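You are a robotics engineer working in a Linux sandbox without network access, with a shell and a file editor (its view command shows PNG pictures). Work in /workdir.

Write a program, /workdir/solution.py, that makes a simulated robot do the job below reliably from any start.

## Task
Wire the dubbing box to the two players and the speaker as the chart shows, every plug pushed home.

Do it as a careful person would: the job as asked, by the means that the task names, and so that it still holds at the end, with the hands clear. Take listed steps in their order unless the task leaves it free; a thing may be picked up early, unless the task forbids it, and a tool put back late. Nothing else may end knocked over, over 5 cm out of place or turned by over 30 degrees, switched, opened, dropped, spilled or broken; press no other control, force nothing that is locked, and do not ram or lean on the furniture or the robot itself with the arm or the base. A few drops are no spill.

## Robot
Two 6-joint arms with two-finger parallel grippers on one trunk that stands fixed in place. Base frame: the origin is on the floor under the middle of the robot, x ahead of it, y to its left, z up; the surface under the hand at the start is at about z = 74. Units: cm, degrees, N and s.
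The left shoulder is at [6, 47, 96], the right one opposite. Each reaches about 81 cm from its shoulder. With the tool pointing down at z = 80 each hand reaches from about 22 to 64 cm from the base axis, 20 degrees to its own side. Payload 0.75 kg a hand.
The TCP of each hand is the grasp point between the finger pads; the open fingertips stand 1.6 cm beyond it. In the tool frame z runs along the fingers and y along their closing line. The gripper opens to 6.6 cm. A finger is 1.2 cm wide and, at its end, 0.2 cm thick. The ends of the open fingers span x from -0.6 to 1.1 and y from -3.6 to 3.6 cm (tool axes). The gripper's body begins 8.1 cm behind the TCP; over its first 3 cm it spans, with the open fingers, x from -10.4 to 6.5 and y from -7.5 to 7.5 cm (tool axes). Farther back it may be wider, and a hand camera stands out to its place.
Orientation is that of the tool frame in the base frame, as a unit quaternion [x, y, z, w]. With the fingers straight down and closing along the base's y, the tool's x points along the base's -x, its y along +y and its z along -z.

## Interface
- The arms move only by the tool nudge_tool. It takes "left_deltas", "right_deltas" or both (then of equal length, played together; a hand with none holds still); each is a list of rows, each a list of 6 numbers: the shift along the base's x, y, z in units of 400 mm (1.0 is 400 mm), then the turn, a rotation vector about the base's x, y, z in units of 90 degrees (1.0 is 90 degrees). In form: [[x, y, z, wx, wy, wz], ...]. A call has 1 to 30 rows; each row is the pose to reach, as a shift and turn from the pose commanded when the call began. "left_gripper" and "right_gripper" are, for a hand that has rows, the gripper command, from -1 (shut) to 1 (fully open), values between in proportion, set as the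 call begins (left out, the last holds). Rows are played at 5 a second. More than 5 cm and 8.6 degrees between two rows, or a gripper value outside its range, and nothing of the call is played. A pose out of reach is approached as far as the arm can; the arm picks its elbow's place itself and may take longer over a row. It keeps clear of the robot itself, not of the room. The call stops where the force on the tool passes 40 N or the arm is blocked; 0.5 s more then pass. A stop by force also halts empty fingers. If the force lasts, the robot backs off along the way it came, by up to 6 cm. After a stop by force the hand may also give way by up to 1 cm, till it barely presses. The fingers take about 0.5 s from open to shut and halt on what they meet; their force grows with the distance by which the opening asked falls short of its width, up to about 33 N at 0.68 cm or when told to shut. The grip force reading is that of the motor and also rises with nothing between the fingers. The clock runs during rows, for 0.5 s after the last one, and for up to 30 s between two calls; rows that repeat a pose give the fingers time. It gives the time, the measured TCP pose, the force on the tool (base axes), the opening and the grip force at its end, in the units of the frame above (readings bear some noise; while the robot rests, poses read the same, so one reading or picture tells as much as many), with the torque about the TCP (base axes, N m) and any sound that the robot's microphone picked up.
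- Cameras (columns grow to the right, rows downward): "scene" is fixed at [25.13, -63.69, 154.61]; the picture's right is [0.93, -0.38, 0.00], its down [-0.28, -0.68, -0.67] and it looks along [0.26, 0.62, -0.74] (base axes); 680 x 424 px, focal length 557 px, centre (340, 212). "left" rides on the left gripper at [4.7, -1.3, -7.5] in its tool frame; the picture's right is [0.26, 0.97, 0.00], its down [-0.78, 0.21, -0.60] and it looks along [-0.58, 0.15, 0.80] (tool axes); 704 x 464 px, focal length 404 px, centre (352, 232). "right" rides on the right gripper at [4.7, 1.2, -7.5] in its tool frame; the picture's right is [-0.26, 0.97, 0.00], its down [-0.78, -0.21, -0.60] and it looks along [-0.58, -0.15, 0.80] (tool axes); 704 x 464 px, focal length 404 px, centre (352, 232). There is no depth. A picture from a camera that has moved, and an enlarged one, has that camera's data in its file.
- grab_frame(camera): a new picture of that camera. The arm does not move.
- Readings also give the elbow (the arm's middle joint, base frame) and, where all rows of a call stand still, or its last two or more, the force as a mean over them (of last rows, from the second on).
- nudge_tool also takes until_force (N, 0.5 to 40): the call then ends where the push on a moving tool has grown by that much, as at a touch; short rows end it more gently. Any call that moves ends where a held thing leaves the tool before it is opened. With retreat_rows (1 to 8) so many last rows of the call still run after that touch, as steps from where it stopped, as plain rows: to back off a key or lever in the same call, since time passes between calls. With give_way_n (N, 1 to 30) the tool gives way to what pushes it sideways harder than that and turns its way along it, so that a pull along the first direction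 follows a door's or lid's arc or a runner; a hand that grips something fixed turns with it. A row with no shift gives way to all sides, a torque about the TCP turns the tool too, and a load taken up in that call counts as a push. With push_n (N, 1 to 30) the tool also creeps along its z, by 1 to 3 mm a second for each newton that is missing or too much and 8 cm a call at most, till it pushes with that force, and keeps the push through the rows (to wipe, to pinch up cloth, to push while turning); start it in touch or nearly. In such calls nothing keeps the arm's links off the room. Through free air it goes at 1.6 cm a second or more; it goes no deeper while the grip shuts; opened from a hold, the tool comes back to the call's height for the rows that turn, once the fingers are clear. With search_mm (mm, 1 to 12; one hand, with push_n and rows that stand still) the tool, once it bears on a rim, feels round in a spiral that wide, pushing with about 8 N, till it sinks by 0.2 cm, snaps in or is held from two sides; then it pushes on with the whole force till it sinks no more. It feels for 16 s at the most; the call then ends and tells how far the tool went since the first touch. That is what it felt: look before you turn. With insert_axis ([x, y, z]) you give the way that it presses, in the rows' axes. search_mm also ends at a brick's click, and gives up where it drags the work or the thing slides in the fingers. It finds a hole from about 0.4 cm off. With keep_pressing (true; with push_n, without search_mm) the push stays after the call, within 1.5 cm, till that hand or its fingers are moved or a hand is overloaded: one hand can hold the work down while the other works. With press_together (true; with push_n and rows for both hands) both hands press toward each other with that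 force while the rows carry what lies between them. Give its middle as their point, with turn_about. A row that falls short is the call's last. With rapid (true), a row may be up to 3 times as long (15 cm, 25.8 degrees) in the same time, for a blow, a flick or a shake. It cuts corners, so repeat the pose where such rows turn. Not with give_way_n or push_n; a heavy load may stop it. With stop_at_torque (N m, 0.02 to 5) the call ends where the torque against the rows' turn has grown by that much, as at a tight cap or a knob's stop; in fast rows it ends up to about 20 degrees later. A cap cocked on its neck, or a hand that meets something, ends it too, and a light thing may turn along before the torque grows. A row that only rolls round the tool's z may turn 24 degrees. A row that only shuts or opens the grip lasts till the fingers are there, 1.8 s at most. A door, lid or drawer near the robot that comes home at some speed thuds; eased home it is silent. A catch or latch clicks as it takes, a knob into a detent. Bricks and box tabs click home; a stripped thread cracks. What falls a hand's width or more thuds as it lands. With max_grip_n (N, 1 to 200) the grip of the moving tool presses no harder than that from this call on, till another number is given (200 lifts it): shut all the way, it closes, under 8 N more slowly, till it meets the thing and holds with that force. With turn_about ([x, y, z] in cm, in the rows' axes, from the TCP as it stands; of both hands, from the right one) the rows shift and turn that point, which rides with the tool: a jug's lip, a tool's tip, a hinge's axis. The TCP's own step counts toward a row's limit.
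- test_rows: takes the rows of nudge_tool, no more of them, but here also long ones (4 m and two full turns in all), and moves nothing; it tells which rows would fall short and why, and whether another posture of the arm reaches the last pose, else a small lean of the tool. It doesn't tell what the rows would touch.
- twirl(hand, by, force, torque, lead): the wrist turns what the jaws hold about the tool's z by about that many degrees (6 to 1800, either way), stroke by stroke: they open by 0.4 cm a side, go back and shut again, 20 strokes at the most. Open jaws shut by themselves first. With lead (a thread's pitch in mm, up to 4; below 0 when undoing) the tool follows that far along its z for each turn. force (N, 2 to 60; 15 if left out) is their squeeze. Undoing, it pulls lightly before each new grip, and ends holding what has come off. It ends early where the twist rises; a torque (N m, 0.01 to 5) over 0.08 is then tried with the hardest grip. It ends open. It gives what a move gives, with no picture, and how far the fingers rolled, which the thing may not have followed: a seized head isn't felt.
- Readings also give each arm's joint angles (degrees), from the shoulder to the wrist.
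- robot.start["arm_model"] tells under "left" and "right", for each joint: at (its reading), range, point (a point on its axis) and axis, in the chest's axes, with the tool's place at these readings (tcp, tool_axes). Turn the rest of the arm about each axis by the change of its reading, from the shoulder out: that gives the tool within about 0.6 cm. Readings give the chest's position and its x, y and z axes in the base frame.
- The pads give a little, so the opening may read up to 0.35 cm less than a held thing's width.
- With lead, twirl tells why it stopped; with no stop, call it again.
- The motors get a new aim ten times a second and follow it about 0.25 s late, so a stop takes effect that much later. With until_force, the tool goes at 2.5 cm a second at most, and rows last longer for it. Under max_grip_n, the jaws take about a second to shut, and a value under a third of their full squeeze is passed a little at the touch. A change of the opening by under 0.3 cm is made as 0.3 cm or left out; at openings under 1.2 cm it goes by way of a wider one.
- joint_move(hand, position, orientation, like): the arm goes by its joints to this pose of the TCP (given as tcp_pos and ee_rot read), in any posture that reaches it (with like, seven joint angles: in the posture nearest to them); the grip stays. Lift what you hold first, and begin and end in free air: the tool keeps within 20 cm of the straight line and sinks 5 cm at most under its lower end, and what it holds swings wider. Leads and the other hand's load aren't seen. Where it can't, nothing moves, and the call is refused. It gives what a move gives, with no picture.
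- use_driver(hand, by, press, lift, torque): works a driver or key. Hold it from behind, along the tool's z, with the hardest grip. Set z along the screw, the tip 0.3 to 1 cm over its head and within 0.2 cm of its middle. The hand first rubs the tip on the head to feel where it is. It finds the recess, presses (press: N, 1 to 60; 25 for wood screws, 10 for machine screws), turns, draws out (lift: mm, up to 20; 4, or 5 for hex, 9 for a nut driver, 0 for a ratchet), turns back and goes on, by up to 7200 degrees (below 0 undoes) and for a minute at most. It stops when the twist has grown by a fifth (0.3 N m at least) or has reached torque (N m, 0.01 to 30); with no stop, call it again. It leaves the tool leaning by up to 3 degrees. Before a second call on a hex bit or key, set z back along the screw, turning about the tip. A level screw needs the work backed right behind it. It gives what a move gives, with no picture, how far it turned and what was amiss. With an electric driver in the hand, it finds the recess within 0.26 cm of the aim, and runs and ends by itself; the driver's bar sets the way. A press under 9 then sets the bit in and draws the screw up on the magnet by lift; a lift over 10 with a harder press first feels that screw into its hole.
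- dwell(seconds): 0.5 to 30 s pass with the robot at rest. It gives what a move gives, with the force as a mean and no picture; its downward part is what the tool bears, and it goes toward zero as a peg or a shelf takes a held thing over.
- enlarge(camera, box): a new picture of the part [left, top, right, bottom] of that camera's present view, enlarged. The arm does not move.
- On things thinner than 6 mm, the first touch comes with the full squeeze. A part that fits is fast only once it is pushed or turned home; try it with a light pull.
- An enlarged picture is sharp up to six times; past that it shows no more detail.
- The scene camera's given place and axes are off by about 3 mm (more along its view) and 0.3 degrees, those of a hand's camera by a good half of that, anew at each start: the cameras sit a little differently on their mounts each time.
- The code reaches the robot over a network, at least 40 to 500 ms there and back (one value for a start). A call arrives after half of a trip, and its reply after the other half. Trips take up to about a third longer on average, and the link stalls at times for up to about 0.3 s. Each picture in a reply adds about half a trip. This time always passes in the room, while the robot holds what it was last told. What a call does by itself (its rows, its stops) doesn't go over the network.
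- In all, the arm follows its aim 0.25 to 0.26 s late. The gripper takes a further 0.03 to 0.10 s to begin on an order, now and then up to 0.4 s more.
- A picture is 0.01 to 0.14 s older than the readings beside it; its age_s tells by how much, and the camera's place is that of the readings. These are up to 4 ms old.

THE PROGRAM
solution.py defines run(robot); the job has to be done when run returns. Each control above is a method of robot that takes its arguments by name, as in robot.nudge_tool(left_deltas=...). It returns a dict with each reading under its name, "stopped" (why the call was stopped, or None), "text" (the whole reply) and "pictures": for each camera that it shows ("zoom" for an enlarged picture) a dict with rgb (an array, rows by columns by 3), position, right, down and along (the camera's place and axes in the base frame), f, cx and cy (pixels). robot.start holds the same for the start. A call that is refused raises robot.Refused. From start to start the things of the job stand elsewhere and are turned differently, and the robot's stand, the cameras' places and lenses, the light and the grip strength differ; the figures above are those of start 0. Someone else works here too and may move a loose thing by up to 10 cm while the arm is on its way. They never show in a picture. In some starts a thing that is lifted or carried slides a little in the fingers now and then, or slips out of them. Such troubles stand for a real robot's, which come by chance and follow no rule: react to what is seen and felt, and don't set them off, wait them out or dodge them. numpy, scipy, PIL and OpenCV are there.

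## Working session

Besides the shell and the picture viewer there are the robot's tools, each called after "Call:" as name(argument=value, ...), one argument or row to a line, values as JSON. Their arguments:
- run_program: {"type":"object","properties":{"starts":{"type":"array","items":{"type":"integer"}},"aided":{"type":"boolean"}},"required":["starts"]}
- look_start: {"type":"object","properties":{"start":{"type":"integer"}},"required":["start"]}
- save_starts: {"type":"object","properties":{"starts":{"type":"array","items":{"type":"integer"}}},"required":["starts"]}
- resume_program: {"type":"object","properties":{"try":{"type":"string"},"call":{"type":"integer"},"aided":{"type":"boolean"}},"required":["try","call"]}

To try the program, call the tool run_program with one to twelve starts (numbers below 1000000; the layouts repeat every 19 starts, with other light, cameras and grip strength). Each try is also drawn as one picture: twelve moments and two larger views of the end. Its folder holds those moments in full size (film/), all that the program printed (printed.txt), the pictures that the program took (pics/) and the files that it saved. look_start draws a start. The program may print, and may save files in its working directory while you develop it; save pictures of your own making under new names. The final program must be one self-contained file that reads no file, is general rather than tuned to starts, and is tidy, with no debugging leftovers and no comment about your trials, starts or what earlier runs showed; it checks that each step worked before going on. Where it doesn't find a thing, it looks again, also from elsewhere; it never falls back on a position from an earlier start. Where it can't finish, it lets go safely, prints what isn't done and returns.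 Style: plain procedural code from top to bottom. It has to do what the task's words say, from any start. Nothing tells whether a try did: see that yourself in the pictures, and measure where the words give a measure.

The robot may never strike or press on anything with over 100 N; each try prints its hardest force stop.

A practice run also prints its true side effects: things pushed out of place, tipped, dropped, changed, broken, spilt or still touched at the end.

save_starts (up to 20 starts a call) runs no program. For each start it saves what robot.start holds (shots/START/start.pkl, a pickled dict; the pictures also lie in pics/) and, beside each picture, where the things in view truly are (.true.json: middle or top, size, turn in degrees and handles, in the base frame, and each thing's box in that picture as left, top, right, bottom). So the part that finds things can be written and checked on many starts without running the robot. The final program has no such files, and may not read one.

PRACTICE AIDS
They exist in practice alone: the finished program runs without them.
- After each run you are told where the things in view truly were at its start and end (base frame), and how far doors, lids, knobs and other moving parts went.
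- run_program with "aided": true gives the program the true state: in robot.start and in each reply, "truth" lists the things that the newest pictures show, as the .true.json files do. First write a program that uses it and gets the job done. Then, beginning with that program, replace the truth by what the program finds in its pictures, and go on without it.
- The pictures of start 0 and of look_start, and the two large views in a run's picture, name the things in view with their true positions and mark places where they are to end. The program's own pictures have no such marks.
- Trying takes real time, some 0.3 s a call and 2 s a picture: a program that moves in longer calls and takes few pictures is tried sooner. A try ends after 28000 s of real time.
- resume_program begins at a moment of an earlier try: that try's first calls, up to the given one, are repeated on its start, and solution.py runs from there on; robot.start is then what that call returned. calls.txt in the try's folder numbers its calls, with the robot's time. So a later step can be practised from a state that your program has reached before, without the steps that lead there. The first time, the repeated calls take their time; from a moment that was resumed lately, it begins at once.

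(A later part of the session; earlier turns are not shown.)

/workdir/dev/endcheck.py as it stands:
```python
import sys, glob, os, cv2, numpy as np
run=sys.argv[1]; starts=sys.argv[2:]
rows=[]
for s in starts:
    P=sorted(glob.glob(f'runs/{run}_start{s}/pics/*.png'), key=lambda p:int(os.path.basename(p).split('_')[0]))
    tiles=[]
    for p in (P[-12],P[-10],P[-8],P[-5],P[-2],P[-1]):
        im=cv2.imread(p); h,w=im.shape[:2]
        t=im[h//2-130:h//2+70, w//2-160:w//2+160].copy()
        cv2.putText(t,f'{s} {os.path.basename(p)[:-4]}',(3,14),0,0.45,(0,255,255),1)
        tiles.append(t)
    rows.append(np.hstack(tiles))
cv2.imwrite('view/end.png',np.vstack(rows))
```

Call:
run_program(
  starts=[263,264,265,266,267,268,269,270,271,272,273,274],
)

```text
start 263: the program ran to its end; ended at 1479 s after 908 calls; force stops 4, the hardest at 40 N; side effects: none; picture: runs/045_start263/film.png
truly, at the start (base frame, cm): green lead middle [38.9, 1.5, 74.3]; green plug middle [26.2, 18.9, 74.9], turned -4.0 degrees; green plug middle [30.1, 21.0, 74.6], turned 31.0 degrees; white lead middle [28.5, -30.8, 74.3]; white plug middle [30.8, -17.1, 74.6], turned -16.0 degrees; white plug middle [34.6, -18.3, 74.6], turned -16.0 degrees; red lead middle [50.9, -42.7, 74.5]; red plug middle [45.2, -35.0, 74.9], turned 33.0 degrees; red plug middle [49.0, -33.5, 74.6], turned 20.0 degrees; yellow lead middle [41.8, -34.5, 74.4]; yellow plug middle [40.5, -24.8, 74.8], turned 3.0 degrees; yellow plug middle [44.7, -25.2, 74.6], turned -7.0 degrees; blue lead middle [44.0, 12.3, 74.4]; blue plug middle [42.9, 26.6, 74.6], turned -3.0 degrees; blue plug middle [47.1, 26.3, 74.6], turned -3.0 degrees; orange lead middle [27.1, 13.6, 74.3]
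truly, at the end (base frame, cm): green lead middle [40.9, 2.8, 75.0]; green plug middle [55.0, -16.5, 78.2], turned 89.0 degrees; green plug middle [54.9, 19.5, 78.2], turned -90.0 degrees; white lead middle [42.9, -1.4, 75.5]; white plug middle [54.9, 4.1, 78.2], turned -92.0 degrees; white plug middle [55.0, -12.4, 78.2], turned -90.0 degrees; red lead middle [48.0, -2.1, 77.4]; red plug middle [55.0, -8.5, 78.2], turned -90.0 degrees; red plug middle [55.0, -0.5, 78.2], turned 90.0 degrees; yellow lead middle [48.9, -34.4, 75.8]; yellow plug middle [54.9, -38.0, 78.2], turned -90.0 degrees; yellow plug middle [54.9, -28.5, 78.2], turned -90.0 degrees; blue lead middle [42.5, -36.1, 75.4]; blue plug middle [54.9, -24.5, 78.2], turned -90.0 degrees; blue plug middle [54.8, -42.5, 78.2], turned 90.0 degrees; orange lead middle [44.5, -32.4, 75.5]
All twelve plugs are home.

start 264: the program ran to its end; ended at 1100 s after 693 calls; force stops 1, the hardest at 40 N; side effects: none; picture: runs/045_start264/film.png
truly, at the start (base frame, cm): green lead middle [20.7, 24.4, 65.1]; green plug middle [24.6, 37.5, 74.6], turned -22.0 degrees; green plug middle [28.3, 36.1, 74.6], turned -21.0 degrees; white lead middle [38.8, -25.4, 74.4]; white plug middle [28.9, -15.5, 74.6], turned 37.0 degrees; white plug middle [32.1, -13.1, 74.6], turned 38.0 degrees; red lead middle [42.9, -32.2, 74.4]; red plug middle [42.5, -22.6, 74.7], turned -14.0 degrees; red plug middle [46.4, -23.4, 74.6], turned -10.0 degrees; yellow lead middle [43.5, -42.1, 75.3]; yellow plug middle [39.2, -33.3, 74.6], turned 12.0 degrees; yellow plug middle [43.2, -32.5, 74.7], turned -55.0 degrees; blue lead middle [41.8, 13.8, 74.5]; blue plug middle [41.8, 28.0, 74.6],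 turned -5.0 degrees; blue plug middle [45.8, 27.6, 74.6], turned -5.0 degrees; orange lead middle [36.1, 8.1, 74.3]
truly, at the end (base frame, cm): green lead middle [40.4, 5.3, 75.4]; green plug middle [54.9, -11.5, 78.2], turned -90.0 degrees; white lead middle [42.4, 2.7, 75.6]; white plug middle [54.9, 9.0, 78.2], turned -90.0 degrees; white plug middle [54.9, -7.5, 78.2], turned 89.0 degrees; red lead middle [46.3, 0.4, 76.0]; red plug middle [55.0, 4.5, 78.2], turned 90.0 degrees; red plug middle [54.9, -3.5, 78.2], turned 84.0 degrees; yellow lead middle [48.3, -25.2, 76.3]; yellow plug middle [53.7, -32.9, 78.2], turned -93.0 degrees; yellow plug middle [55.0, -23.5, 78.2], turned -89.0 degrees; blue lead middle [43.7, -29.9, 75.9]; blue plug middle [53.4, -37.4, 78.2], turned -93.0 degrees; blue plug middle [55.0, -19.5, 78.2], turned -90.0 degrees; orange lead middle [41.7, -31.9, 75.7]; orange plug middle [53.3, -41.9, 78.2], turned 87.0 degrees
All twelve plugs are home.

start 265: the program ran to its end; ended at 1165 s after 693 calls; force stops 1, the hardest at 40 N; side effects: none; picture: runs/045_start265/film.png
truly, at the start (base frame, cm): green lead middle [22.0, 2.1, 71.7]; green plug middle [23.4, 22.7, 74.6], turned -14.0 degrees; green plug middle [27.6, 22.0, 74.6], turned -10.0 degrees; white lead middle [23.6, -44.2, 74.3]; white plug middle [25.3, -30.4, 74.6], turned -14.0 degrees; white plug middle [29.2, -31.4, 74.6], turned -14.0 degrees; red lead middle [48.9, -26.6, 74.5]; red plug middle [42.3, -19.7, 74.8], turned 37.0 degrees; red plug middle [45.8, -17.7, 74.6], turned 29.0 degrees; yellow lead middle [36.7, -31.9, 74.4]; yellow plug middle [31.1, -23.8, 74.8], turned 31.0 degrees; yellow plug middle [35.2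, -22.3, 74.6], turned 19.0 degrees; blue lead middle [46.2, 14.4, 74.3]; blue plug middle [44.9, 28.6, 74.6], turned -2.0 degrees; blue plug middle [48.9, 28.4, 74.6], turned -2.0 degrees; orange lead middle [35.3, 12.2, 74.3]
truly, at the end (base frame, cm): green lead middle [40.6, 0.0, 75.1]; green plug middle [55.0, -16.5, 78.2], turned 92.0 degrees; green plug middle [55.0, 20.3, 78.2], turned -90.0 degrees; white lead middle [44.8, -4.2, 75.7]; white plug middle [55.0, 4.0, 78.2], turned -91.0 degrees; white plug middle [55.0, -12.5, 78.2], turned -90.0 degrees; red lead middle [49.5, -1.4, 76.5]; red plug middle [55.0, -8.5, 78.2], turned -90.0 degrees; red plug middle [55.0, -0.5, 78.2], turned -89.0 degrees; yellow lead middle [48.8, -36.1, 76.2]; yellow plug middle [55.0, -37.9, 78.2], turned -90.0 degrees; yellow plug middle [55.0, -28.5, 78.2], turned -90.0 degrees; blue lead middle [42.4, -35.8, 75.5]; blue plug middle [55.0, -24.5, 78.2], turned -88.0 degrees; blue plug middle [54.9, -42.4, 78.2], turned 90.0 degrees; orange lead middle [41.9, -38.9, 75.6]
All twelve plugs are home.

start 266: the program ran to its end; ended at 1096 s after 737 calls; force stops 2, the hardest at 40 N; side effects: none; picture: runs/045_start266/film.png
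truly, at the start (base frame, cm): green lead middle [28.1, 3.8, 74.3]; green plug middle [26.6, 25.2, 74.6], turned 0.0 degrees; green plug middle [30.6, 25.1, 74.6], turned 0.0 degrees; white lead middle [43.5, -18.2, 74.4]; white plug middle [34.3, -7.7, 74.6], turned 33.0 degrees; white plug middle [37.7, -5.6, 74.6], turned 32.0 degrees; red lead middle [46.3, -28.5, 75.1]; red plug middle [43.2, -19.5, 74.6], turned 2.0 degrees; red plug middle [47.3, -19.1, 75.0], turned 42.0 degrees; yellow lead middle [47.3, -14.9, 74.6]; yellow plug middle [47.8, -5.1, 74.6], turned -15.0 degrees; yellow plug middle [51.8, -6.2, 74.6], turned -15.0 degrees; blue lead middle [49.2, 12.4, 74.5]; blue plug middle [46.5, 26.3, 74.6], turned 7.0 degrees; blue plug middle [50.5, 26.7, 74.6], turned 7.0 degrees; orange lead middle [47.0, 22.4, 74.3]
truly, at the end (base frame, cm): green lead middle [44.1, 7.3, 75.6]; green plug middle [54.9, -6.5, 78.2], turned 91.0 degrees; green plug middle [55.0, 29.5, 78.2], turned -89.0 degrees; white lead middle [44.0, 7.4, 75.6]; white plug middle [54.9, 14.0, 78.2], turned 90.0 degrees; white plug middle [55.0, -2.5, 78.2], turned -87.0 degrees; red lead middle [46.3, 6.0, 76.0]; red plug middle [55.0, 1.5, 78.2], turned 88.0 degrees; red plug middle [55.0, 9.5, 78.2], turned 90.0 degrees; yellow lead middle [46.2, -22.6, 76.1]; yellow plug middle [55.0, -18.5, 78.2], turned -89.0 degrees; yellow plug middle [54.9, -28.1, 78.2], turned -89.0 degrees; blue lead middle [42.9, -26.9, 75.3]; blue plug middle [55.0, -14.5, 78.2], turned 90.0 degrees; blue plug middle [54.9, -32.6, 78.2], turned 88.0 degrees; orange lead middle [40.9, -24.8, 75.2]
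All twelve plugs are home.

start 267: the program ran to its end; ended at 1396 s after 899 calls; force stops 3, the hardest at 40 N; side effects: none; picture: runs/045_start267/film.png
truly, at the start (base frame, cm): green lead middle [28.3, 4.2, 74.3]; green plug middle [25.9, 25.5, 74.6], turned 3.0 degrees; white lead middle [42.1, -24.5, 74.3]; white plug middle [34.3, -12.9, 74.6], turned 27.0 degrees; white plug middle [37.8, -11.1, 74.6], turned 27.0 degrees; red lead middle [50.3, -27.8, 74.9]; red plug middle [43.6, -20.8, 74.6], turned 27.0 degrees; red plug middle [47.1, -19.0, 74.6], turned 28.0 degrees; yellow lead middle [31.2, -31.1, 74.4]; yellow plug middle [30.6, -21.3, 74.8], turned -1.0 degrees; yellow plug middle [34.8, -22.0, 74.6], turned -11.0 degrees; blue lead middle [44.3, 11.9, 74.3]; blue plug middle [43.5, 26.1, 74.6], turned -2.0 degrees; blue plug middle [47.5, 25.9, 74.6], turned -3.0 degrees; orange lead middle [46.4, 18.2, 74.4]; orange plug middle [37.0, 34.9, 74.6], turned 24.0 degrees
truly, at the end (base frame, cm): green lead middle [41.1, 5.7, 75.0]; green plug middle [55.0, -11.5, 78.2], turned -90.0 degrees; green plug middle [54.8, 25.8, 78.2], turned -71.0 degrees; white lead middle [50.2, 2.4, 77.7]; white plug middle [54.4, 8.5, 78.2], turned -87.0 degrees; white plug middle [55.0, -7.5, 78.2], turned -89.0 degrees; red lead middle [46.6, 0.8, 76.2]; red plug middle [54.8, 4.0, 78.2], turned -88.0 degrees; red plug middle [54.8, -3.5, 78.2], turned 88.0 degrees; yellow lead middle [49.2, -31.5, 76.3]; yellow plug middle [54.3, -32.9, 78.2], turned -105.0 degrees; yellow plug middle [55.0, -23.5, 78.2], turned -90.0 degrees; blue lead middle [41.7, -28.6, 75.2]; blue plug middle [55.0, -19.5, 78.2], turned -90.0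 degrees; blue plug middle [53.1, -37.3, 78.2], turned 75.0 degrees; orange lead middle [40.2, -26.3, 75.3]
All twelve plugs are home.

start 268: the program ran to its end; ended at 1204 s after 779 calls; force stops 0; side effects: none; picture: runs/045_start268/film.png
truly, at the start (base frame, cm): green lead middle [32.1, -3.9, 74.4]; green plug middle [24.3, 16.2, 74.6], turned 17.0 degrees; green plug middle [28.2, 17.3, 74.6], turned 17.0 degrees; white lead middle [43.9, -33.5, 74.3]; white plug middle [41.5, -20.3, 74.6], turned 1.0 degrees; white plug middle [43.1, -19.4, 74.6], turned 11.0 degrees; red lead middle [51.4, -47.9, 74.6]; red plug middle [47.8, -39.2, 74.8], turned 26.0 degrees; red plug middle [51.6, -38.4, 74.6], turned 10.0 degrees; yellow lead middle [31.9, -44.1, 74.4]; yellow plug middle [33.8, -34.5, 74.8], turned -15.0 degrees; yellow plug middle [37.8, -36.4, 74.6], turned -27.0 degrees; blue lead middle [38.6, 10.8, 74.4]; blue plug middle [43.4, 24.3, 74.6], turned -29.0 degrees; blue plug middle [46.9, 22.4, 74.6], turned -29.0 degrees; orange lead middle [33.0, 7.9, 74.5]
truly, at the end (base frame, cm): green lead middle [40.8, -1.1, 75.9]; green plug middle [54.9, -21.5, 78.2], turned -90.0 degrees; green plug middle [54.2, 16.8, 78.2], turned -81.0 degrees; white lead middle [45.3, -5.7, 75.9]; white plug middle [55.0, -17.5, 78.2], turned -89.0 degrees; white plug middle [55.0, -1.0, 78.2], turned 90.0 degrees; red lead middle [50.4, -6.3, 76.8]; red plug middle [55.0, -13.5, 78.2], turned -90.0 degrees; red plug middle [55.0, -5.5, 78.2], turned -79.0 degrees; yellow lead middle [46.4, -38.0, 76.0]; yellow plug middle [55.0, -33.5, 78.2], turned -90.0 degrees; yellow plug middle [54.9, -42.9, 78.2], turned 87.0 degrees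; blue lead middle [46.4, -36.7, 76.7]; blue plug middle [55.0, -29.5, 78.2], turned -90.0 degrees; blue plug middle [54.9, -47.4, 78.2], turned 93.0 degrees; orange lead middle [42.1, -42.3, 75.5]
All twelve plugs are home.

start 269: the program ran to its end; ended at 1031 s after 692 calls; force stops 0; side effects: none; picture: runs/045_start269/film.png
truly, at the start (base frame, cm): green lead middle [22.6, 0.8, 72.6]; green plug middle [25.1, 21.6, 74.6], turned -13.0 degrees; green plug middle [29.0, 20.7, 74.6], turned -13.0 degrees; white lead middle [31.6, -32.3, 74.3]; white plug middle [34.1, -18.7, 74.6], turned -17.0 degrees; white plug middle [38.0, -19.9, 74.6], turned -18.0 degrees; red lead middle [43.8, -50.1, 74.5]; red plug middle [47.2, -41.1, 74.8], turned -27.0 degrees; red plug middle [50.5, -43.5, 74.6], turned -36.0 degrees; yellow lead middle [51.0, -36.3, 74.4]; yellow plug middle [44.9, -28.7, 74.6], turned 27.0 degrees; yellow plug middle [48.5, -26.9, 74.6], turned 27.0 degrees; blue lead middle [41.4, 10.2, 74.3]; blue plug middle [45.2, 24.1, 74.6], turned -26.0 degrees; blue plug middle [48.8, 22.3, 74.6], turned -26.0 degrees; orange lead middle [30.5, 8.0, 74.3]
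truly, at the end (base frame, cm): green lead middle [41.8, -8.9, 75.6]; green plug middle [55.0, -21.5, 78.2], turned -88.0 degrees; white lead middle [42.6, -7.8, 75.3]; white plug middle [54.9, -1.1, 78.2], turned 73.0 degrees; white plug middle [55.0, -17.5, 78.2], turned -90.0 degrees; red lead middle [48.3, -8.2, 76.8]; red plug middle [55.0, -13.5, 78.2], turned -90.0 degrees; red plug middle [55.0, -5.6, 78.2], turned 90.0 degrees; yellow lead middle [46.5, -39.4, 76.2]; yellow plug middle [55.0, -33.5, 78.2], turned -89.0 degrees; yellow plug middle [54.9, -43.0, 78.2], turned 89.0 degrees; blue lead middle [42.4, -39.9, 75.2]; blue plug middle [55.0, -29.5, 78.2], turned -89.0 degrees; blue plug middle [54.9, -47.5, 78.2], turned 89.0 degrees; orange lead middle [41.4, -42.9, 75.5]; orange plug middle [55.0, -25.5, 78.2], turned 89.0 degrees
All twelve plugs are home.

start 270: the program ran to its end; ended at 1291 s after 802 calls; force stops 5, the hardest at 71 N; side effects: none; picture: runs/045_start270/film.png
truly, at the start (base frame, cm): green lead middle [36.5, 5.5, 74.3]; green plug middle [31.4, 26.4, 74.6], turned 10.0 degrees; green plug middle [35.4, 27.0, 74.6], turned 10.0 degrees; white lead middle [35.8, -49.3, 74.3]; white plug middle [32.1, -35.9, 74.6], turned 8.0 degrees; white plug middle [36.2, -35.4, 74.6], turned 8.0 degrees; red lead middle [46.9, -40.1, 74.5]; red plug middle [48.0, -30.5, 74.8], turned -13.0 degrees; red plug middle [51.7, -32.0, 74.6], turned -22.0 degrees; yellow lead middle [37.4, -35.1, 74.9]; yellow plug middle [36.0, -25.4, 74.6], turned -5.0 degrees; yellow plug middle [40.0, -25.8, 74.6], turned -5.0 degrees; blue lead middle [49.6, 17.4, 74.3]; blue plug middle [46.8, 31.4, 74.6], turned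 4.0 degrees; blue plug middle [50.8, 31.7, 74.6], turned 4.0 degrees; orange lead middle [46.9, -0.4, 74.3]
truly, at the end (base frame, cm): green lead middle [43.6, 7.0, 75.7]; green plug middle [60.0, -16.5, 78.2], turned 89.0 degrees; green plug middle [54.9, 19.6, 78.2], turned 92.0 degrees; white lead middle [47.8, -2.6, 75.8]; white plug middle [59.9, 4.0, 78.2], turned -91.0 degrees; white plug middle [59.9, -12.5, 78.2], turned -89.0 degrees; red lead middle [51.3, -5.2, 76.1]; red plug middle [60.0, -0.5, 78.2], turned -90.0 degrees; red plug middle [60.0, -8.5, 78.2], turned -90.0 degrees; yellow lead middle [53.3, -35.7, 76.0]; yellow plug middle [59.2, -38.1, 78.2], turned -102.0 degrees; yellow plug middle [60.0, -28.5, 78.2], turned -89.0 degrees; blue lead middle [49.5, -33.5, 75.4]; blue plug middle [60.0, -24.5, 78.2], turned 90.0 degrees; blue plug middle [58.3, -42.5, 78.2], turned 77.0 degrees; orange lead middle [49.4, -28.7, 77.2]
All twelve plugs are home.

start 271: the program ran to its end; ended at 1073 s after 720 calls; force stops 0; side effects: none; picture: runs/045_start271/film.png
truly, at the start (base frame, cm): green lead middle [31.0, 16.4, 74.3]; green plug middle [24.1, 36.8, 74.6], turned 14.0 degrees; green plug middle [28.0, 37.7, 74.6], turned 14.0 degrees; white lead middle [23.8, -19.2, 74.3]; white plug middle [26.1, -5.5, 74.6], turned -16.0 degrees; white plug middle [29.9, -6.6, 74.6], turned -16.0 degrees; red lead middle [42.9, -15.7, 74.4]; red plug middle [42.9, -6.1, 74.8], turned -7.0 degrees; red plug middle [47.0, -7.1, 74.6], turned -13.0 degrees; yellow lead middle [47.5, -23.2, 74.5]; yellow plug middle [43.2, -13.6, 74.7], turned 21.0 degrees; yellow plug middle [48.7, -14.0, 74.6], turned 6.0 degrees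; blue lead middle [40.9, 17.2, 74.4]; blue plug middle [40.5, 31.4, 74.6], turned -6.0 degrees; blue plug middle [44.6, 31.0, 74.6], turned -6.0 degrees; orange lead middle [34.6, 9.0, 74.3]
truly, at the end (base frame, cm): green lead middle [41.4, 2.8, 75.7]; green plug middle [54.8, 30.4, 78.2], turned -85.0 degrees; green plug middle [55.0, -6.5, 78.2], turned 91.0 degrees; white lead middle [42.4, 4.0, 75.4]; white plug middle [54.9, 13.9, 78.2], turned -90.0 degrees; white plug middle [55.0, -2.5, 78.2], turned -89.0 degrees; red lead middle [46.4, 4.2, 76.2]; red plug middle [55.0, 9.4, 78.2], turned -90.0 degrees; red plug middle [54.9, 1.5, 78.2], turned -90.0 degrees; yellow lead middle [49.4, -26.8, 76.0]; yellow plug middle [55.0, -18.5, 78.2], turned 90.0 degrees; yellow plug middle [54.3, -28.1, 78.2], turned 88.0 degrees; blue lead middle [46.8, -24.8, 76.7]; blue plug middle [54.3, -32.6, 78.2], turned -91.0 degrees; blue plug middle [55.0, -14.5, 78.2], turned -90.0 degrees; orange lead middle [44.2, -15.8, 76.3]
All twelve plugs are home.

start 272: the program ran to its end; ended at 1018 s after 690 calls; force stops 3, the hardest at 40 N; side effects: none; picture: runs/045_start272/film.png
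truly, at the start (base frame, cm): green lead middle [28.9, -4.0, 74.0]; green plug middle [30.9, 17.3, 74.6], turned -10.0 degrees; green plug middle [34.8, 16.6, 74.6], turned -10.0 degrees; white lead middle [30.4, -49.6, 74.3]; white plug middle [29.3, -35.8, 74.6], turned -2.0 degrees; white plug middle [33.3, -36.0, 74.6], turned -2.0 degrees; red lead middle [51.8, -31.0, 74.5]; red plug middle [47.1, -22.6, 74.8], turned 23.0 degrees; red plug middle [51.0, -21.6, 74.6], turned 14.0 degrees; yellow lead middle [41.0, -43.4, 74.4]; yellow plug middle [39.7, -33.6, 74.8], turned 3.0 degrees; yellow plug middle [44.0, -34.1, 74.6], turned -8.0 degrees; blue lead middle [49.1, 11.6, 74.4]; blue plug middle [48.2, 25.8, 74.6], turned -5.0 degrees; blue plug middle [52.2, 25.5, 74.6], turned -5.0 degrees; orange lead middle [46.6, 5.4, 74.3]
truly, at the end (base frame, cm): green lead middle [45.2, -4.2, 75.1]; green plug middle [60.0, -21.5, 78.2], turned -90.0 degrees; green plug middle [59.1, 17.9, 78.2], turned -81.0 degrees; white lead middle [49.6, -9.3, 76.3]; white plug middle [60.0, -1.0, 78.2], turned 91.0 degrees; white plug middle [60.0, -17.5, 78.2], turned -90.0 degrees; red lead middle [51.5, -10.9, 76.0]; red plug middle [60.0, -5.5, 78.2], turned -87.0 degrees; red plug middle [60.0, -13.5, 78.2], turned -90.0 degrees; yellow lead middle [53.4, -40.9, 76.1]; yellow plug middle [59.3, -43.2, 78.2], turned -94.0 degrees; yellow plug middle [60.0, -33.5, 78.2], turned -89.0 degrees; blue lead middle [56.1, -41.1, 77.4]; blue plug middle [60.0, -29.5, 78.2], turned -90.0 degrees; blue plug middle [59.0, -47.7, 78.2], turned -94.0 degrees; orange lead middle [45.8, -40.4, 75.1]
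All twelve plugs are home.

start 273: the program ran to its end; ended at 1228 s after 714 calls; force stops 1, the hardest at 40 N; side effects: none; picture: runs/045_start273/film.png
truly, at the start (base frame, cm): green lead middle [27.7, 7.9, 74.3]; green plug middle [24.8, 29.1, 74.6], turned 4.0 degrees; green plug middle [28.8, 29.4, 74.6], turned 4.0 degrees; white lead middle [37.9, -39.6, 74.4]; white plug middle [28.1, -29.5, 74.6], turned 35.0 degrees; white plug middle [31.8, -27.1, 75.0], turned 57.0 degrees; red lead middle [42.8, -35.1, 74.6]; red plug middle [42.8, -25.5, 74.6], turned -13.0 degrees; red plug middle [46.7, -26.4, 74.6], turned -13.0 degrees; yellow lead middle [34.0, -24.1, 74.3]; yellow plug middle [32.6, -14.4, 74.6], turned -3.0 degrees; yellow plug middle [36.5, -14.7, 74.6], turned -3.0 degrees; blue lead middle [49.1, 23.1, 74.3]; blue plug middle [43.3, 36.1, 74.6], turned 17.0 degrees; blue plug middle [47.1, 37.2, 74.6], turned 17.0 degrees; orange lead middle [31.2, 21.3, 74.4]
truly, at the end (base frame, cm): green lead middle [39.5, 10.3, 75.0]; green plug middle [55.0, -6.5, 78.2], turned -91.0 degrees; green plug middle [51.7, 29.8, 78.2], turned -83.0 degrees; white lead middle [45.1, 8.2, 75.8]; white plug middle [55.0, -2.5, 78.2], turned -116.0 degrees; white plug middle [55.0, 13.9, 78.2], turned 90.0 degrees; red lead middle [46.5, 4.2, 76.0]; red plug middle [55.0, 9.4, 78.2], turned -89.0 degrees; red plug middle [55.0, 1.5, 78.2], turned 88.0 degrees; yellow plug middle [54.9, -18.5, 78.2], turned -88.0 degrees; blue lead middle [42.3, -25.5, 75.2]; blue plug middle [55.0, -14.5, 78.2], turned -89.0 degrees; blue plug middle [54.9, -32.5, 78.2], turned -90.0 degrees; orange lead middle [41.6, -24.1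, 75.3]; orange plug middle [55.0, -10.5, 78.2], turned 90.0 degrees; orange plug middle [54.9, -37.0, 78.2], turned -89.0 degrees
All twelve plugs are home.

start 274: the program ran to its end; ended at 1045 s after 653 calls; force stops 0; side effects: none; picture: runs/045_start274/film.png
truly, at the start (base frame, cm): green lead middle [22.9, 1.3, 74.3]; green plug middle [20.4, 22.6, 74.6], turned 3.0 degrees; green plug middle [24.4, 22.8, 74.6], turned 3.0 degrees; white lead middle [27.9, -37.4, 74.3]; white plug middle [22.8, -24.4, 74.6], turned 13.0 degrees; white plug middle [26.7, -23.5, 74.6], turned 12.0 degrees; red lead middle [34.9, -32.9, 74.7]; red plug middle [33.6, -23.2, 74.7], turned -6.0 degrees; red plug middle [37.6, -23.9, 74.6], turned -10.0 degrees; yellow lead middle [26.8, -42.4, 74.4]; yellow plug middle [22.6, -33.1, 74.9], turned 28.0 degrees; yellow plug middle [27.0, -33.1, 74.6], turned 9.0 degrees; blue lead middle [45.5, 9.1, 74.3]; blue plug middle [41.4, 22.7, 74.6], turned 9.0 degrees; blue plug middle [45.4, 23.4, 74.6], turned 9.0 degrees; orange lead middle [31.4, 7.8, 74.3]
truly, at the end (base frame, cm): green lead middle [37.5, -9.2, 75.6]; green plug middle [50.0, -21.5, 78.2], turned 80.0 degrees; green plug middle [50.0, 14.4, 78.2], turned -89.0 degrees; white lead middle [39.7, -9.5, 76.4]; white plug middle [49.9, -1.0, 78.2], turned 90.0 degrees; white plug middle [50.0, -17.5, 78.2], turned -90.0 degrees; red lead middle [41.7, -11.3, 75.9]; red plug middle [49.9, -5.5, 78.2], turned -90.0 degrees; red plug middle [50.0, -13.5, 78.2], turned -90.0 degrees; yellow lead middle [42.8, -38.7, 76.2]; yellow plug middle [50.0, -43.0, 78.2], turned -90.0 degrees; yellow plug middle [50.0, -33.5, 78.2],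 turned -90.0 degrees; blue lead middle [37.6, -38.9, 75.2]; blue plug middle [49.9, -29.5, 78.2], turned -74.0 degrees; blue plug middle [49.9, -47.5, 78.2], turned 89.0 degrees; orange lead middle [38.1, -41.1, 75.5]
All twelve plugs are home.
```

```bash
cd /workdir; python3 dev/endcheck.py 045 263 264 265 266 267 268 && cp view/end.png view/end_a.png && python3 dev/endcheck.py 045 269 270 271 272 273 274 && cp view/end.png view/end_b.png
```

```text
(no output)
```

View /workdir/view/end_a.png

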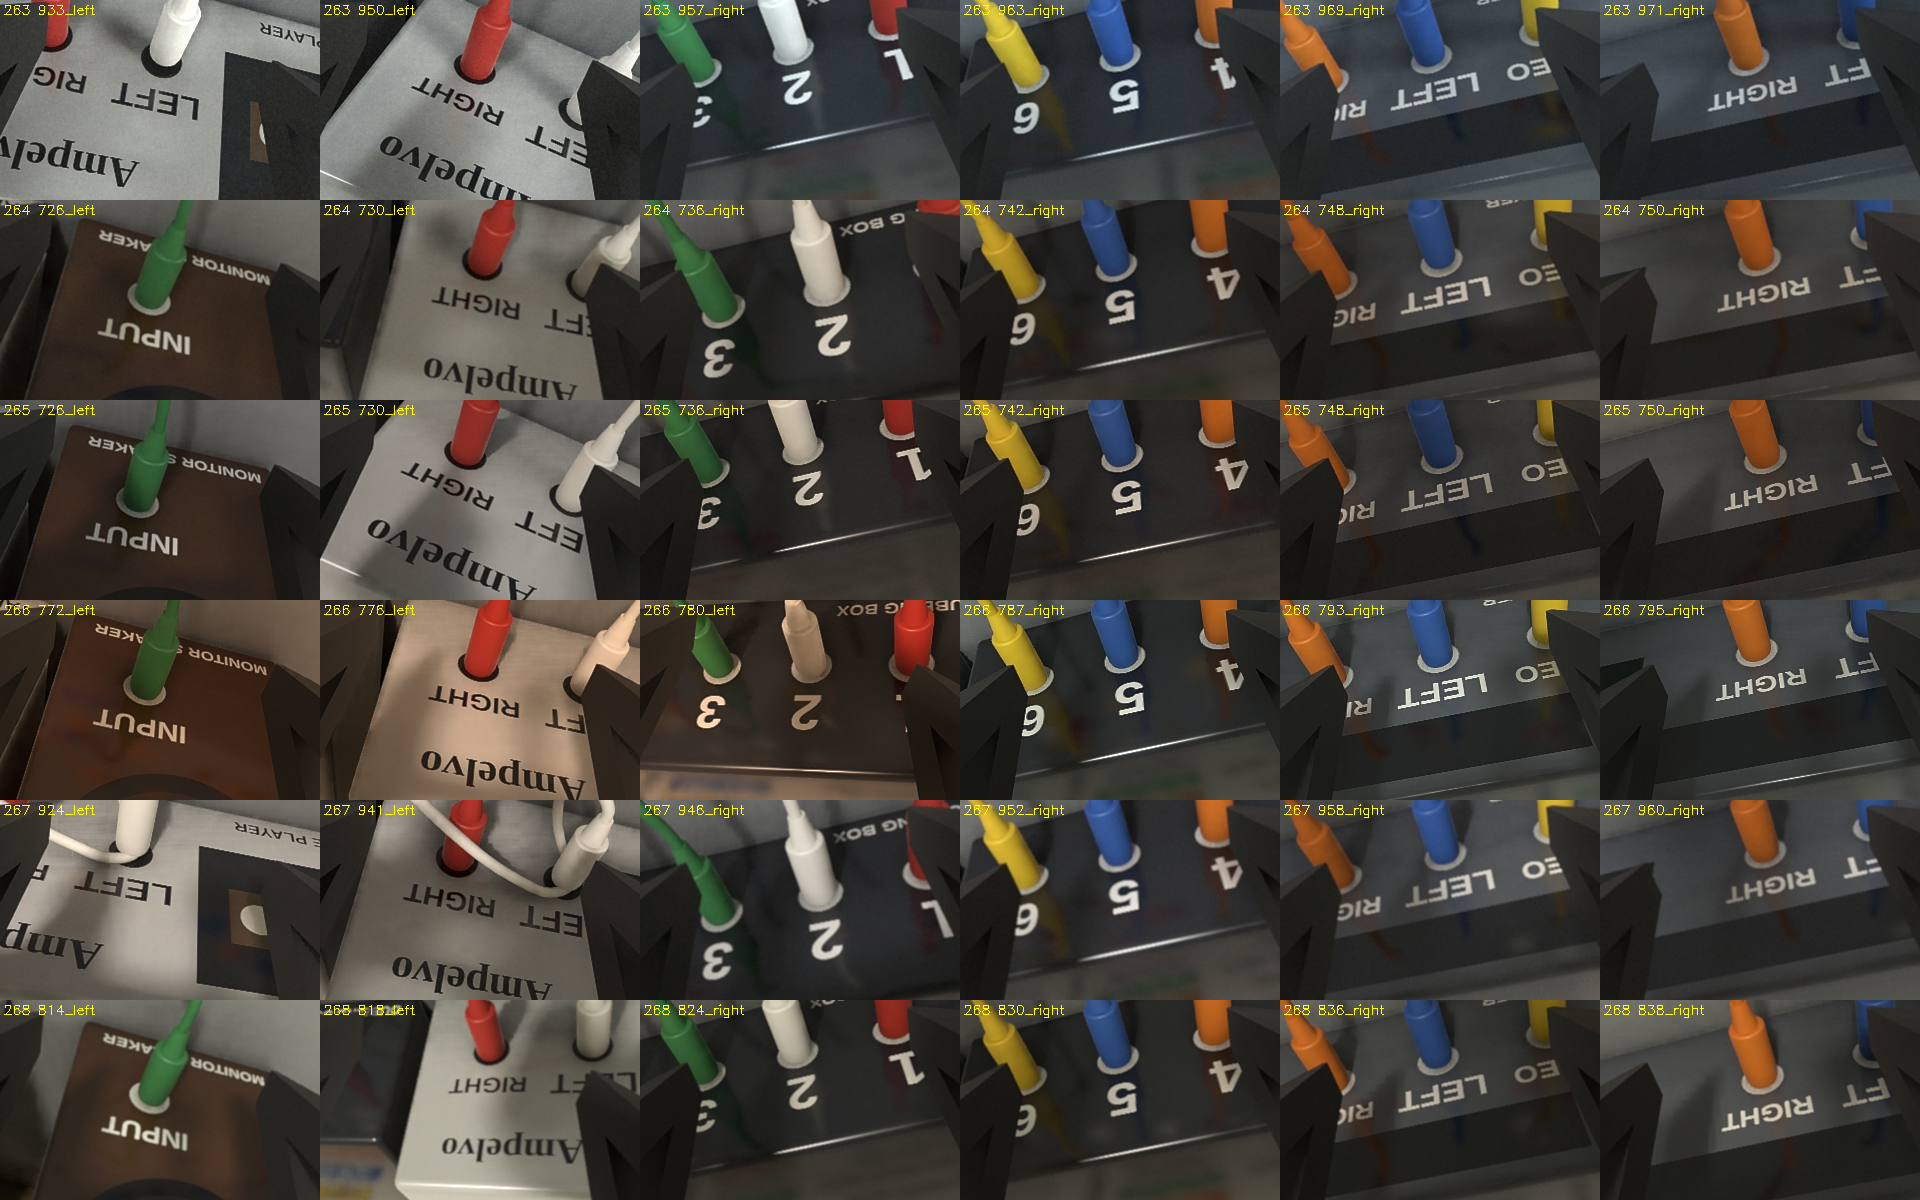

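View /workdir/view/end_b.png

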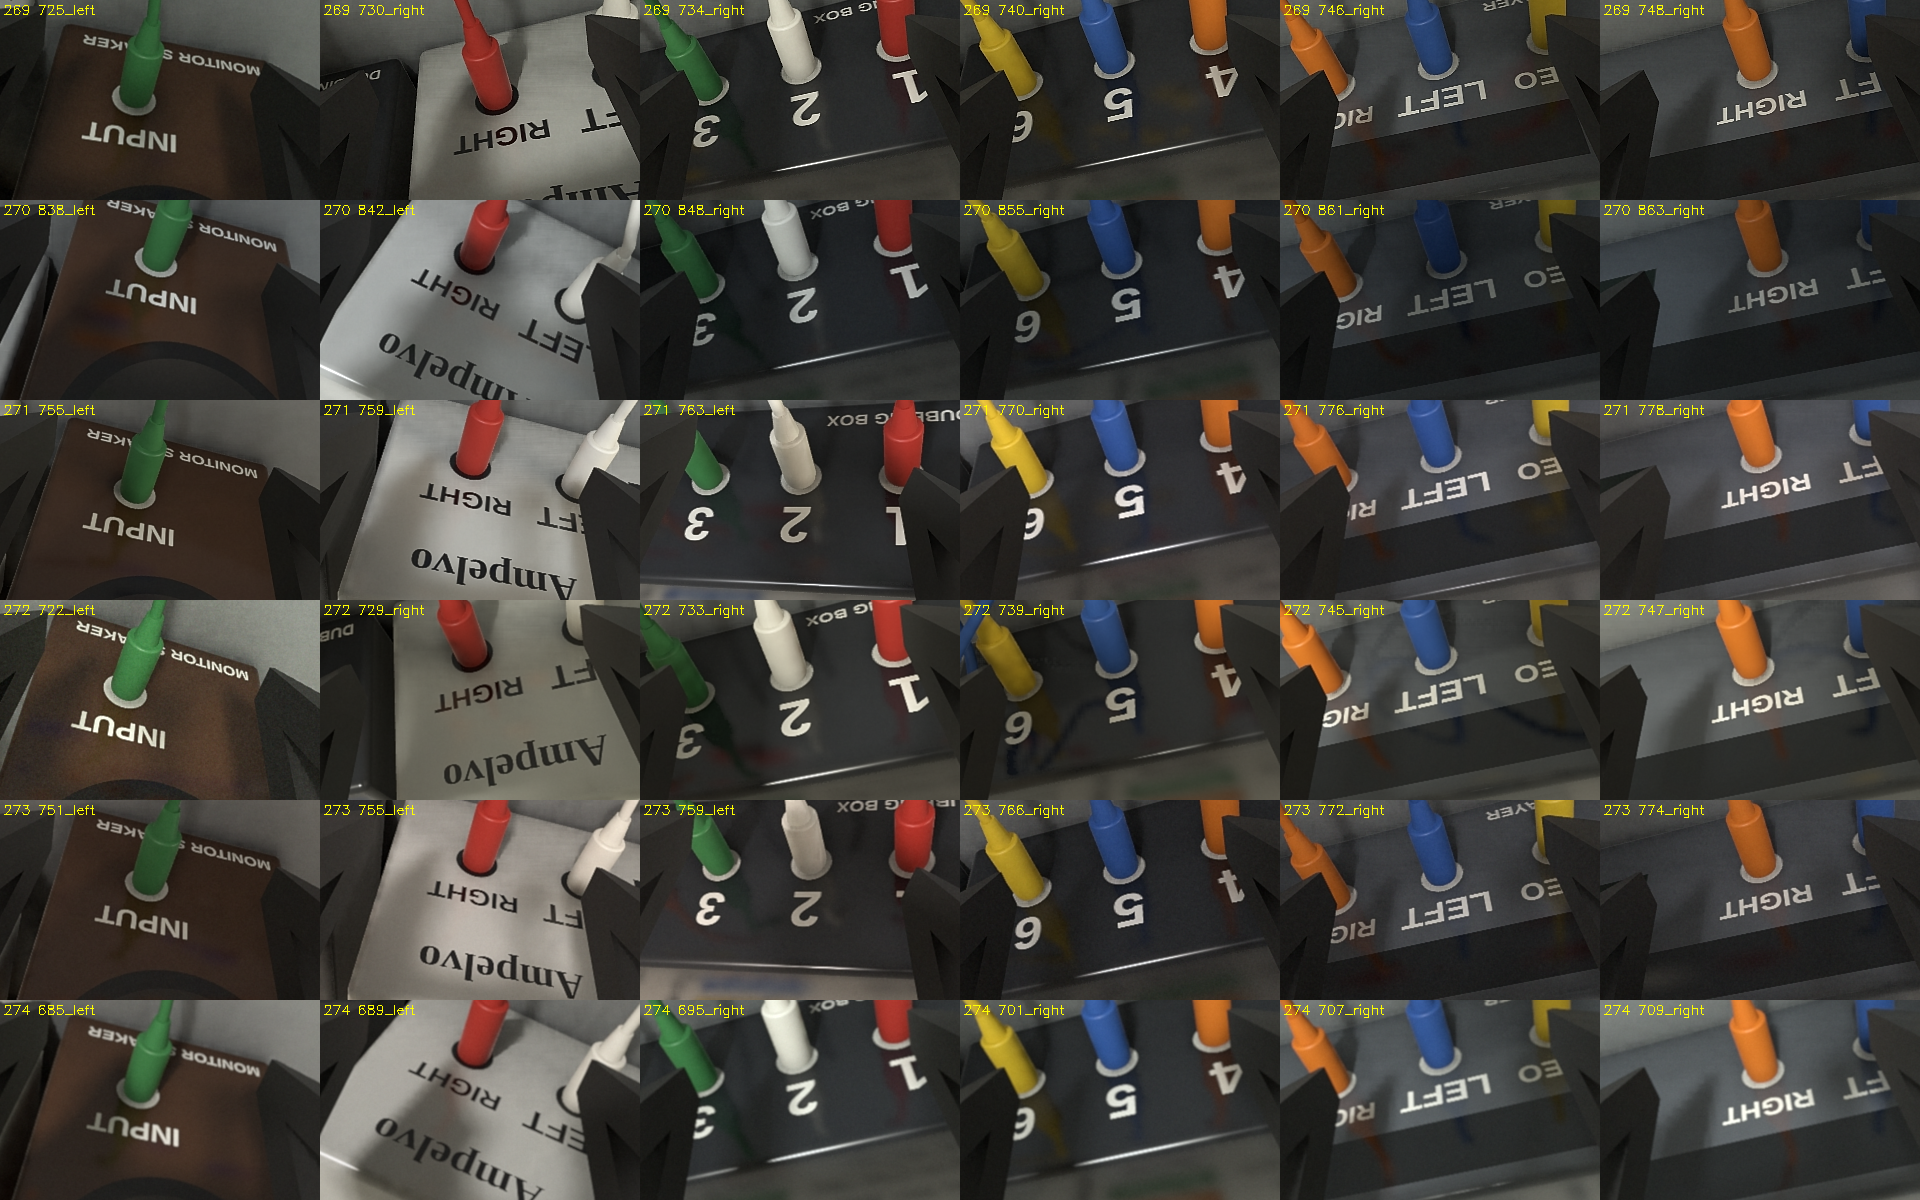

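```bash
cd /workdir && cat dev/pat.py | head -20; python3 dev/pat.py 045_start267 | cut -c1-1500; python3 - <<'E'
import glob,os
P=sorted(glob.glob('/workdir/runs/045_start267/pics/*.png'), key=lambda p:int(os.path.basename(p).split('_')[0]))
print(' '.join(os.path.basename(p)[:-4].replace('_right','r').replace('_left','l').replace('_zoom','z') for p in P))
E
```

```text
import sys
L=[l.split() for l in open('/workdir/runs/%s/calls.txt'%sys.argv[1]) if l.strip()]
s=''.join({'nudge_tool':'.','grab_frame':'g','enlarge':'E'}.get(l[3],'?') for l in L)
for i in range(0,len(s),150): print('%4d %5.0f %s'%(i+1,float(L[i][1]),s[i:i+150]))
   1     3 ...g.g.g.g.g.g..g.g.g.g.g.g..g..g.g..g..g.g.g....E.E....g.g.g.....E....EE....................g.g..............g.g.g....E....EE.......................g
 151   241 ....g......g.g.............g.g.............g.g...............g.g.g....E....EE.................g.g.g....E....EE.....................g.g.g....E....EE...
 301   469 ...............g...g.g....E....EE.....................g.g.............g.g.............g.g.............g.g.............g.g.g..g.g..g.g.g.g.g....E......
 451   694 ..g.g..g..g.g....E....EE.....................g.g.g....E...EE...................g.g..............g.g.g....E..........g.g..g..g.g....E....EE............
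 601   939 ........g..g.g.g..g..g.g.g....E........g.g.g.....E....EE.....................g.g.g....E....EE.....................g.g.g....E.......g..g.g.....E....EE.
 751  1195 ..................g.g.g..............g.g.............g.g..............g.g..............g....g.g.g.g.g.g.g.g..g.g.g..............g.g..g.g.g.g.g.g.g.g.
000_scene 000l 000r 005l 007l 010l 012l 015l 017l 021r 023r 026r 028r 031r 033r 037l 041r 043r 047l 051r 054r 056r 062z 065z 072r 075r 077r 084z 091z 092z 116r 119r 136r 138r 141r 146z 152z 153z 180r 185l 193l 195l 211l 213l 228l 230l 247r 250r 252r 257z 263z 264z 283r 285r 287r 293z 298z 299z 323r 325r 327r 332z 338z 339z 359r 363l 365l 370z 376z 377z 400l 402l 416l 418l 433l 435l 450l 452l 466l 468l 471l 474r 476r 479l 481l 483l 485l 487l 493z 502r 504r 508l 511r 513r 518z 523z 524z 547r 549r 551r 556z 561z 562z 582r 584r 600l 602l 604l 609z 621r 623r 626l 629r 631r 636z 642z 643z 664r 667l 669l 671l 674r 678l 680l 682l 687z 696r 698r 700r 707z 712z 713z 735l 737l 740l 745z 750z 751z 773l 775l 778l 783z 791l 794r 796r 802z 807z 808z 829l 831l 833l 848l 850l 865l 867l 882l 884l 899l 905r 907r 909r 911r 913r 915r 917r 919r 922l 924l 926l 941l 943l 946r 948r 950r 952r 954r 956r 958r 960r
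```

```bash
cd /workdir && cat > dev/mm.py <<'E'
import sys,glob,cv2,numpy as np
run,cols=sys.argv[1],int(sys.argv[2]); W=1600//cols if cols>2 else 704; H=W*464//704
T=[]
for n in sys.argv[3:]:
    p=glob.glob(f'/workdir/runs/{run}/pics/{int(n):03d}_*.png')[0]; im=cv2.resize(cv2.imread(p),(W,H),interpolation=cv2.INTER_AREA); cv2.putText(im,n,(3,14),0,0.5,(0,255,255),1); T.append(im)
T+=[0*T[0]]*(-len(T)%cols)
cv2.imwrite('/workdir/view/m.png',np.vstack([np.hstack(T[i:i+cols]) for i in range(0,len(T),cols)]))
E
python3 dev/mm.py 045_start267 4 359 363 365 370 376 400 402 466 899 922 924 941 943 946 116 119
```

```text
(no output)
```

View /workdir/view/m.png

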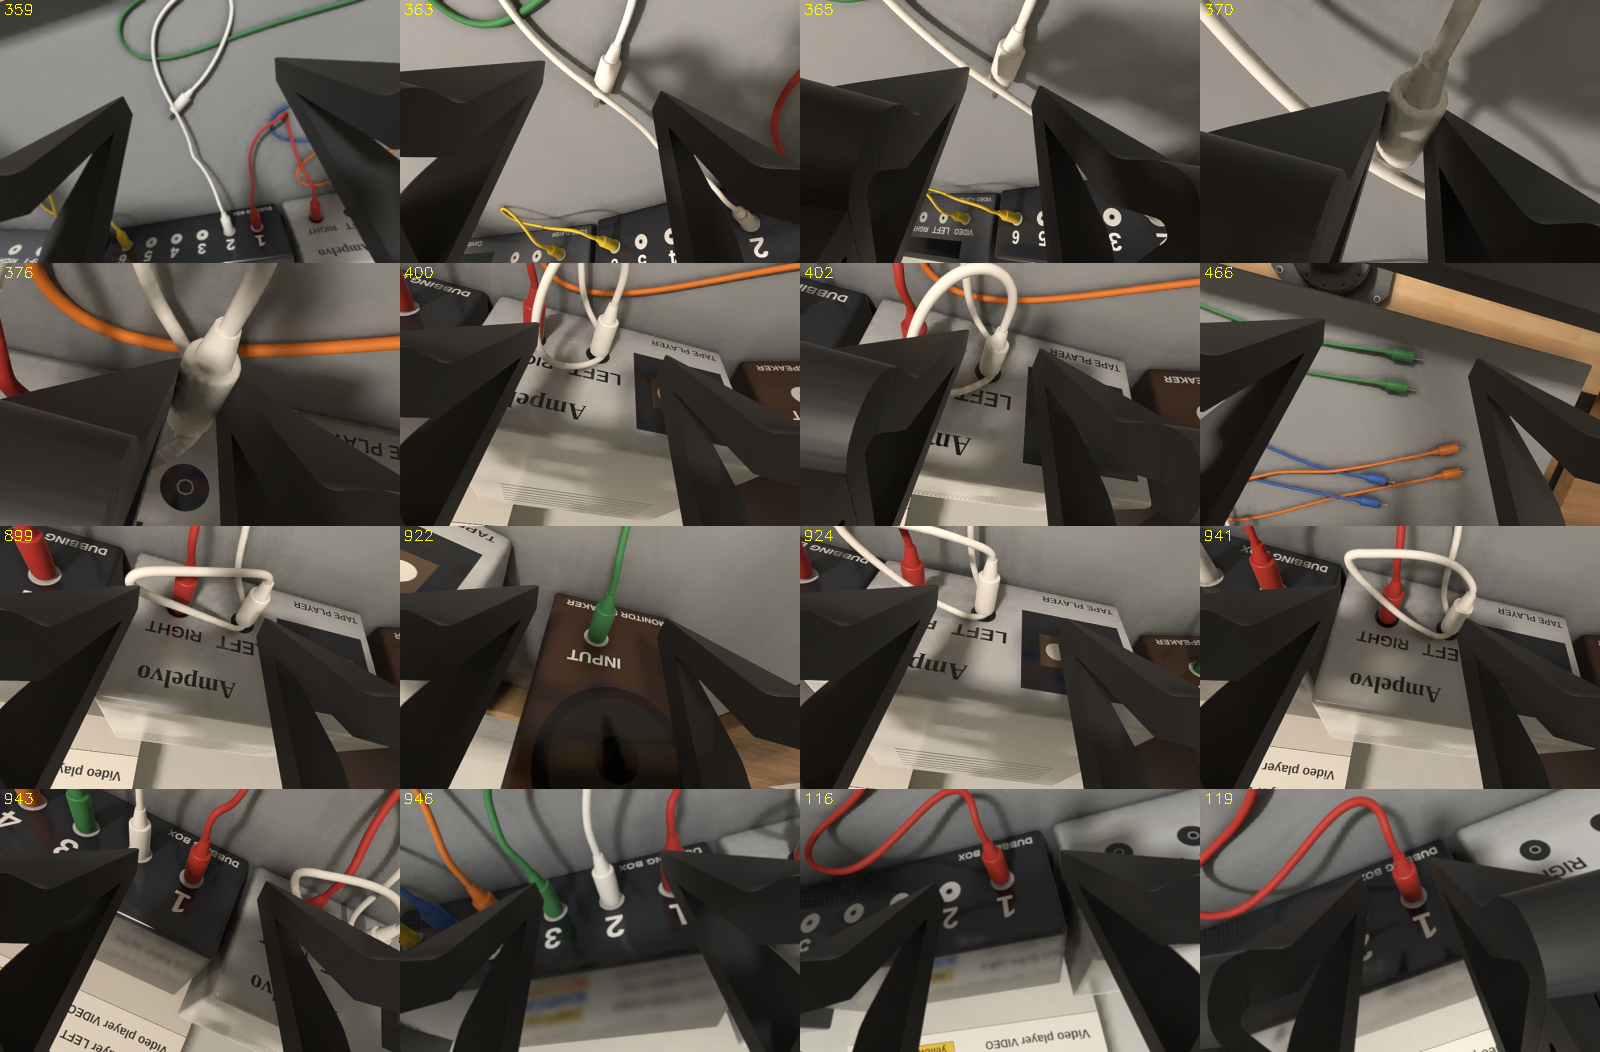

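Call:
save_starts(
  starts=[267,270],
)

```text
shots/267: start.pkl, pics/000_scene.true.json, pics/000_right.true.json, pics/000_left.true.json
shots/270: start.pkl, pics/000_scene.true.json, pics/000_right.true.json, pics/000_left.true.json
```

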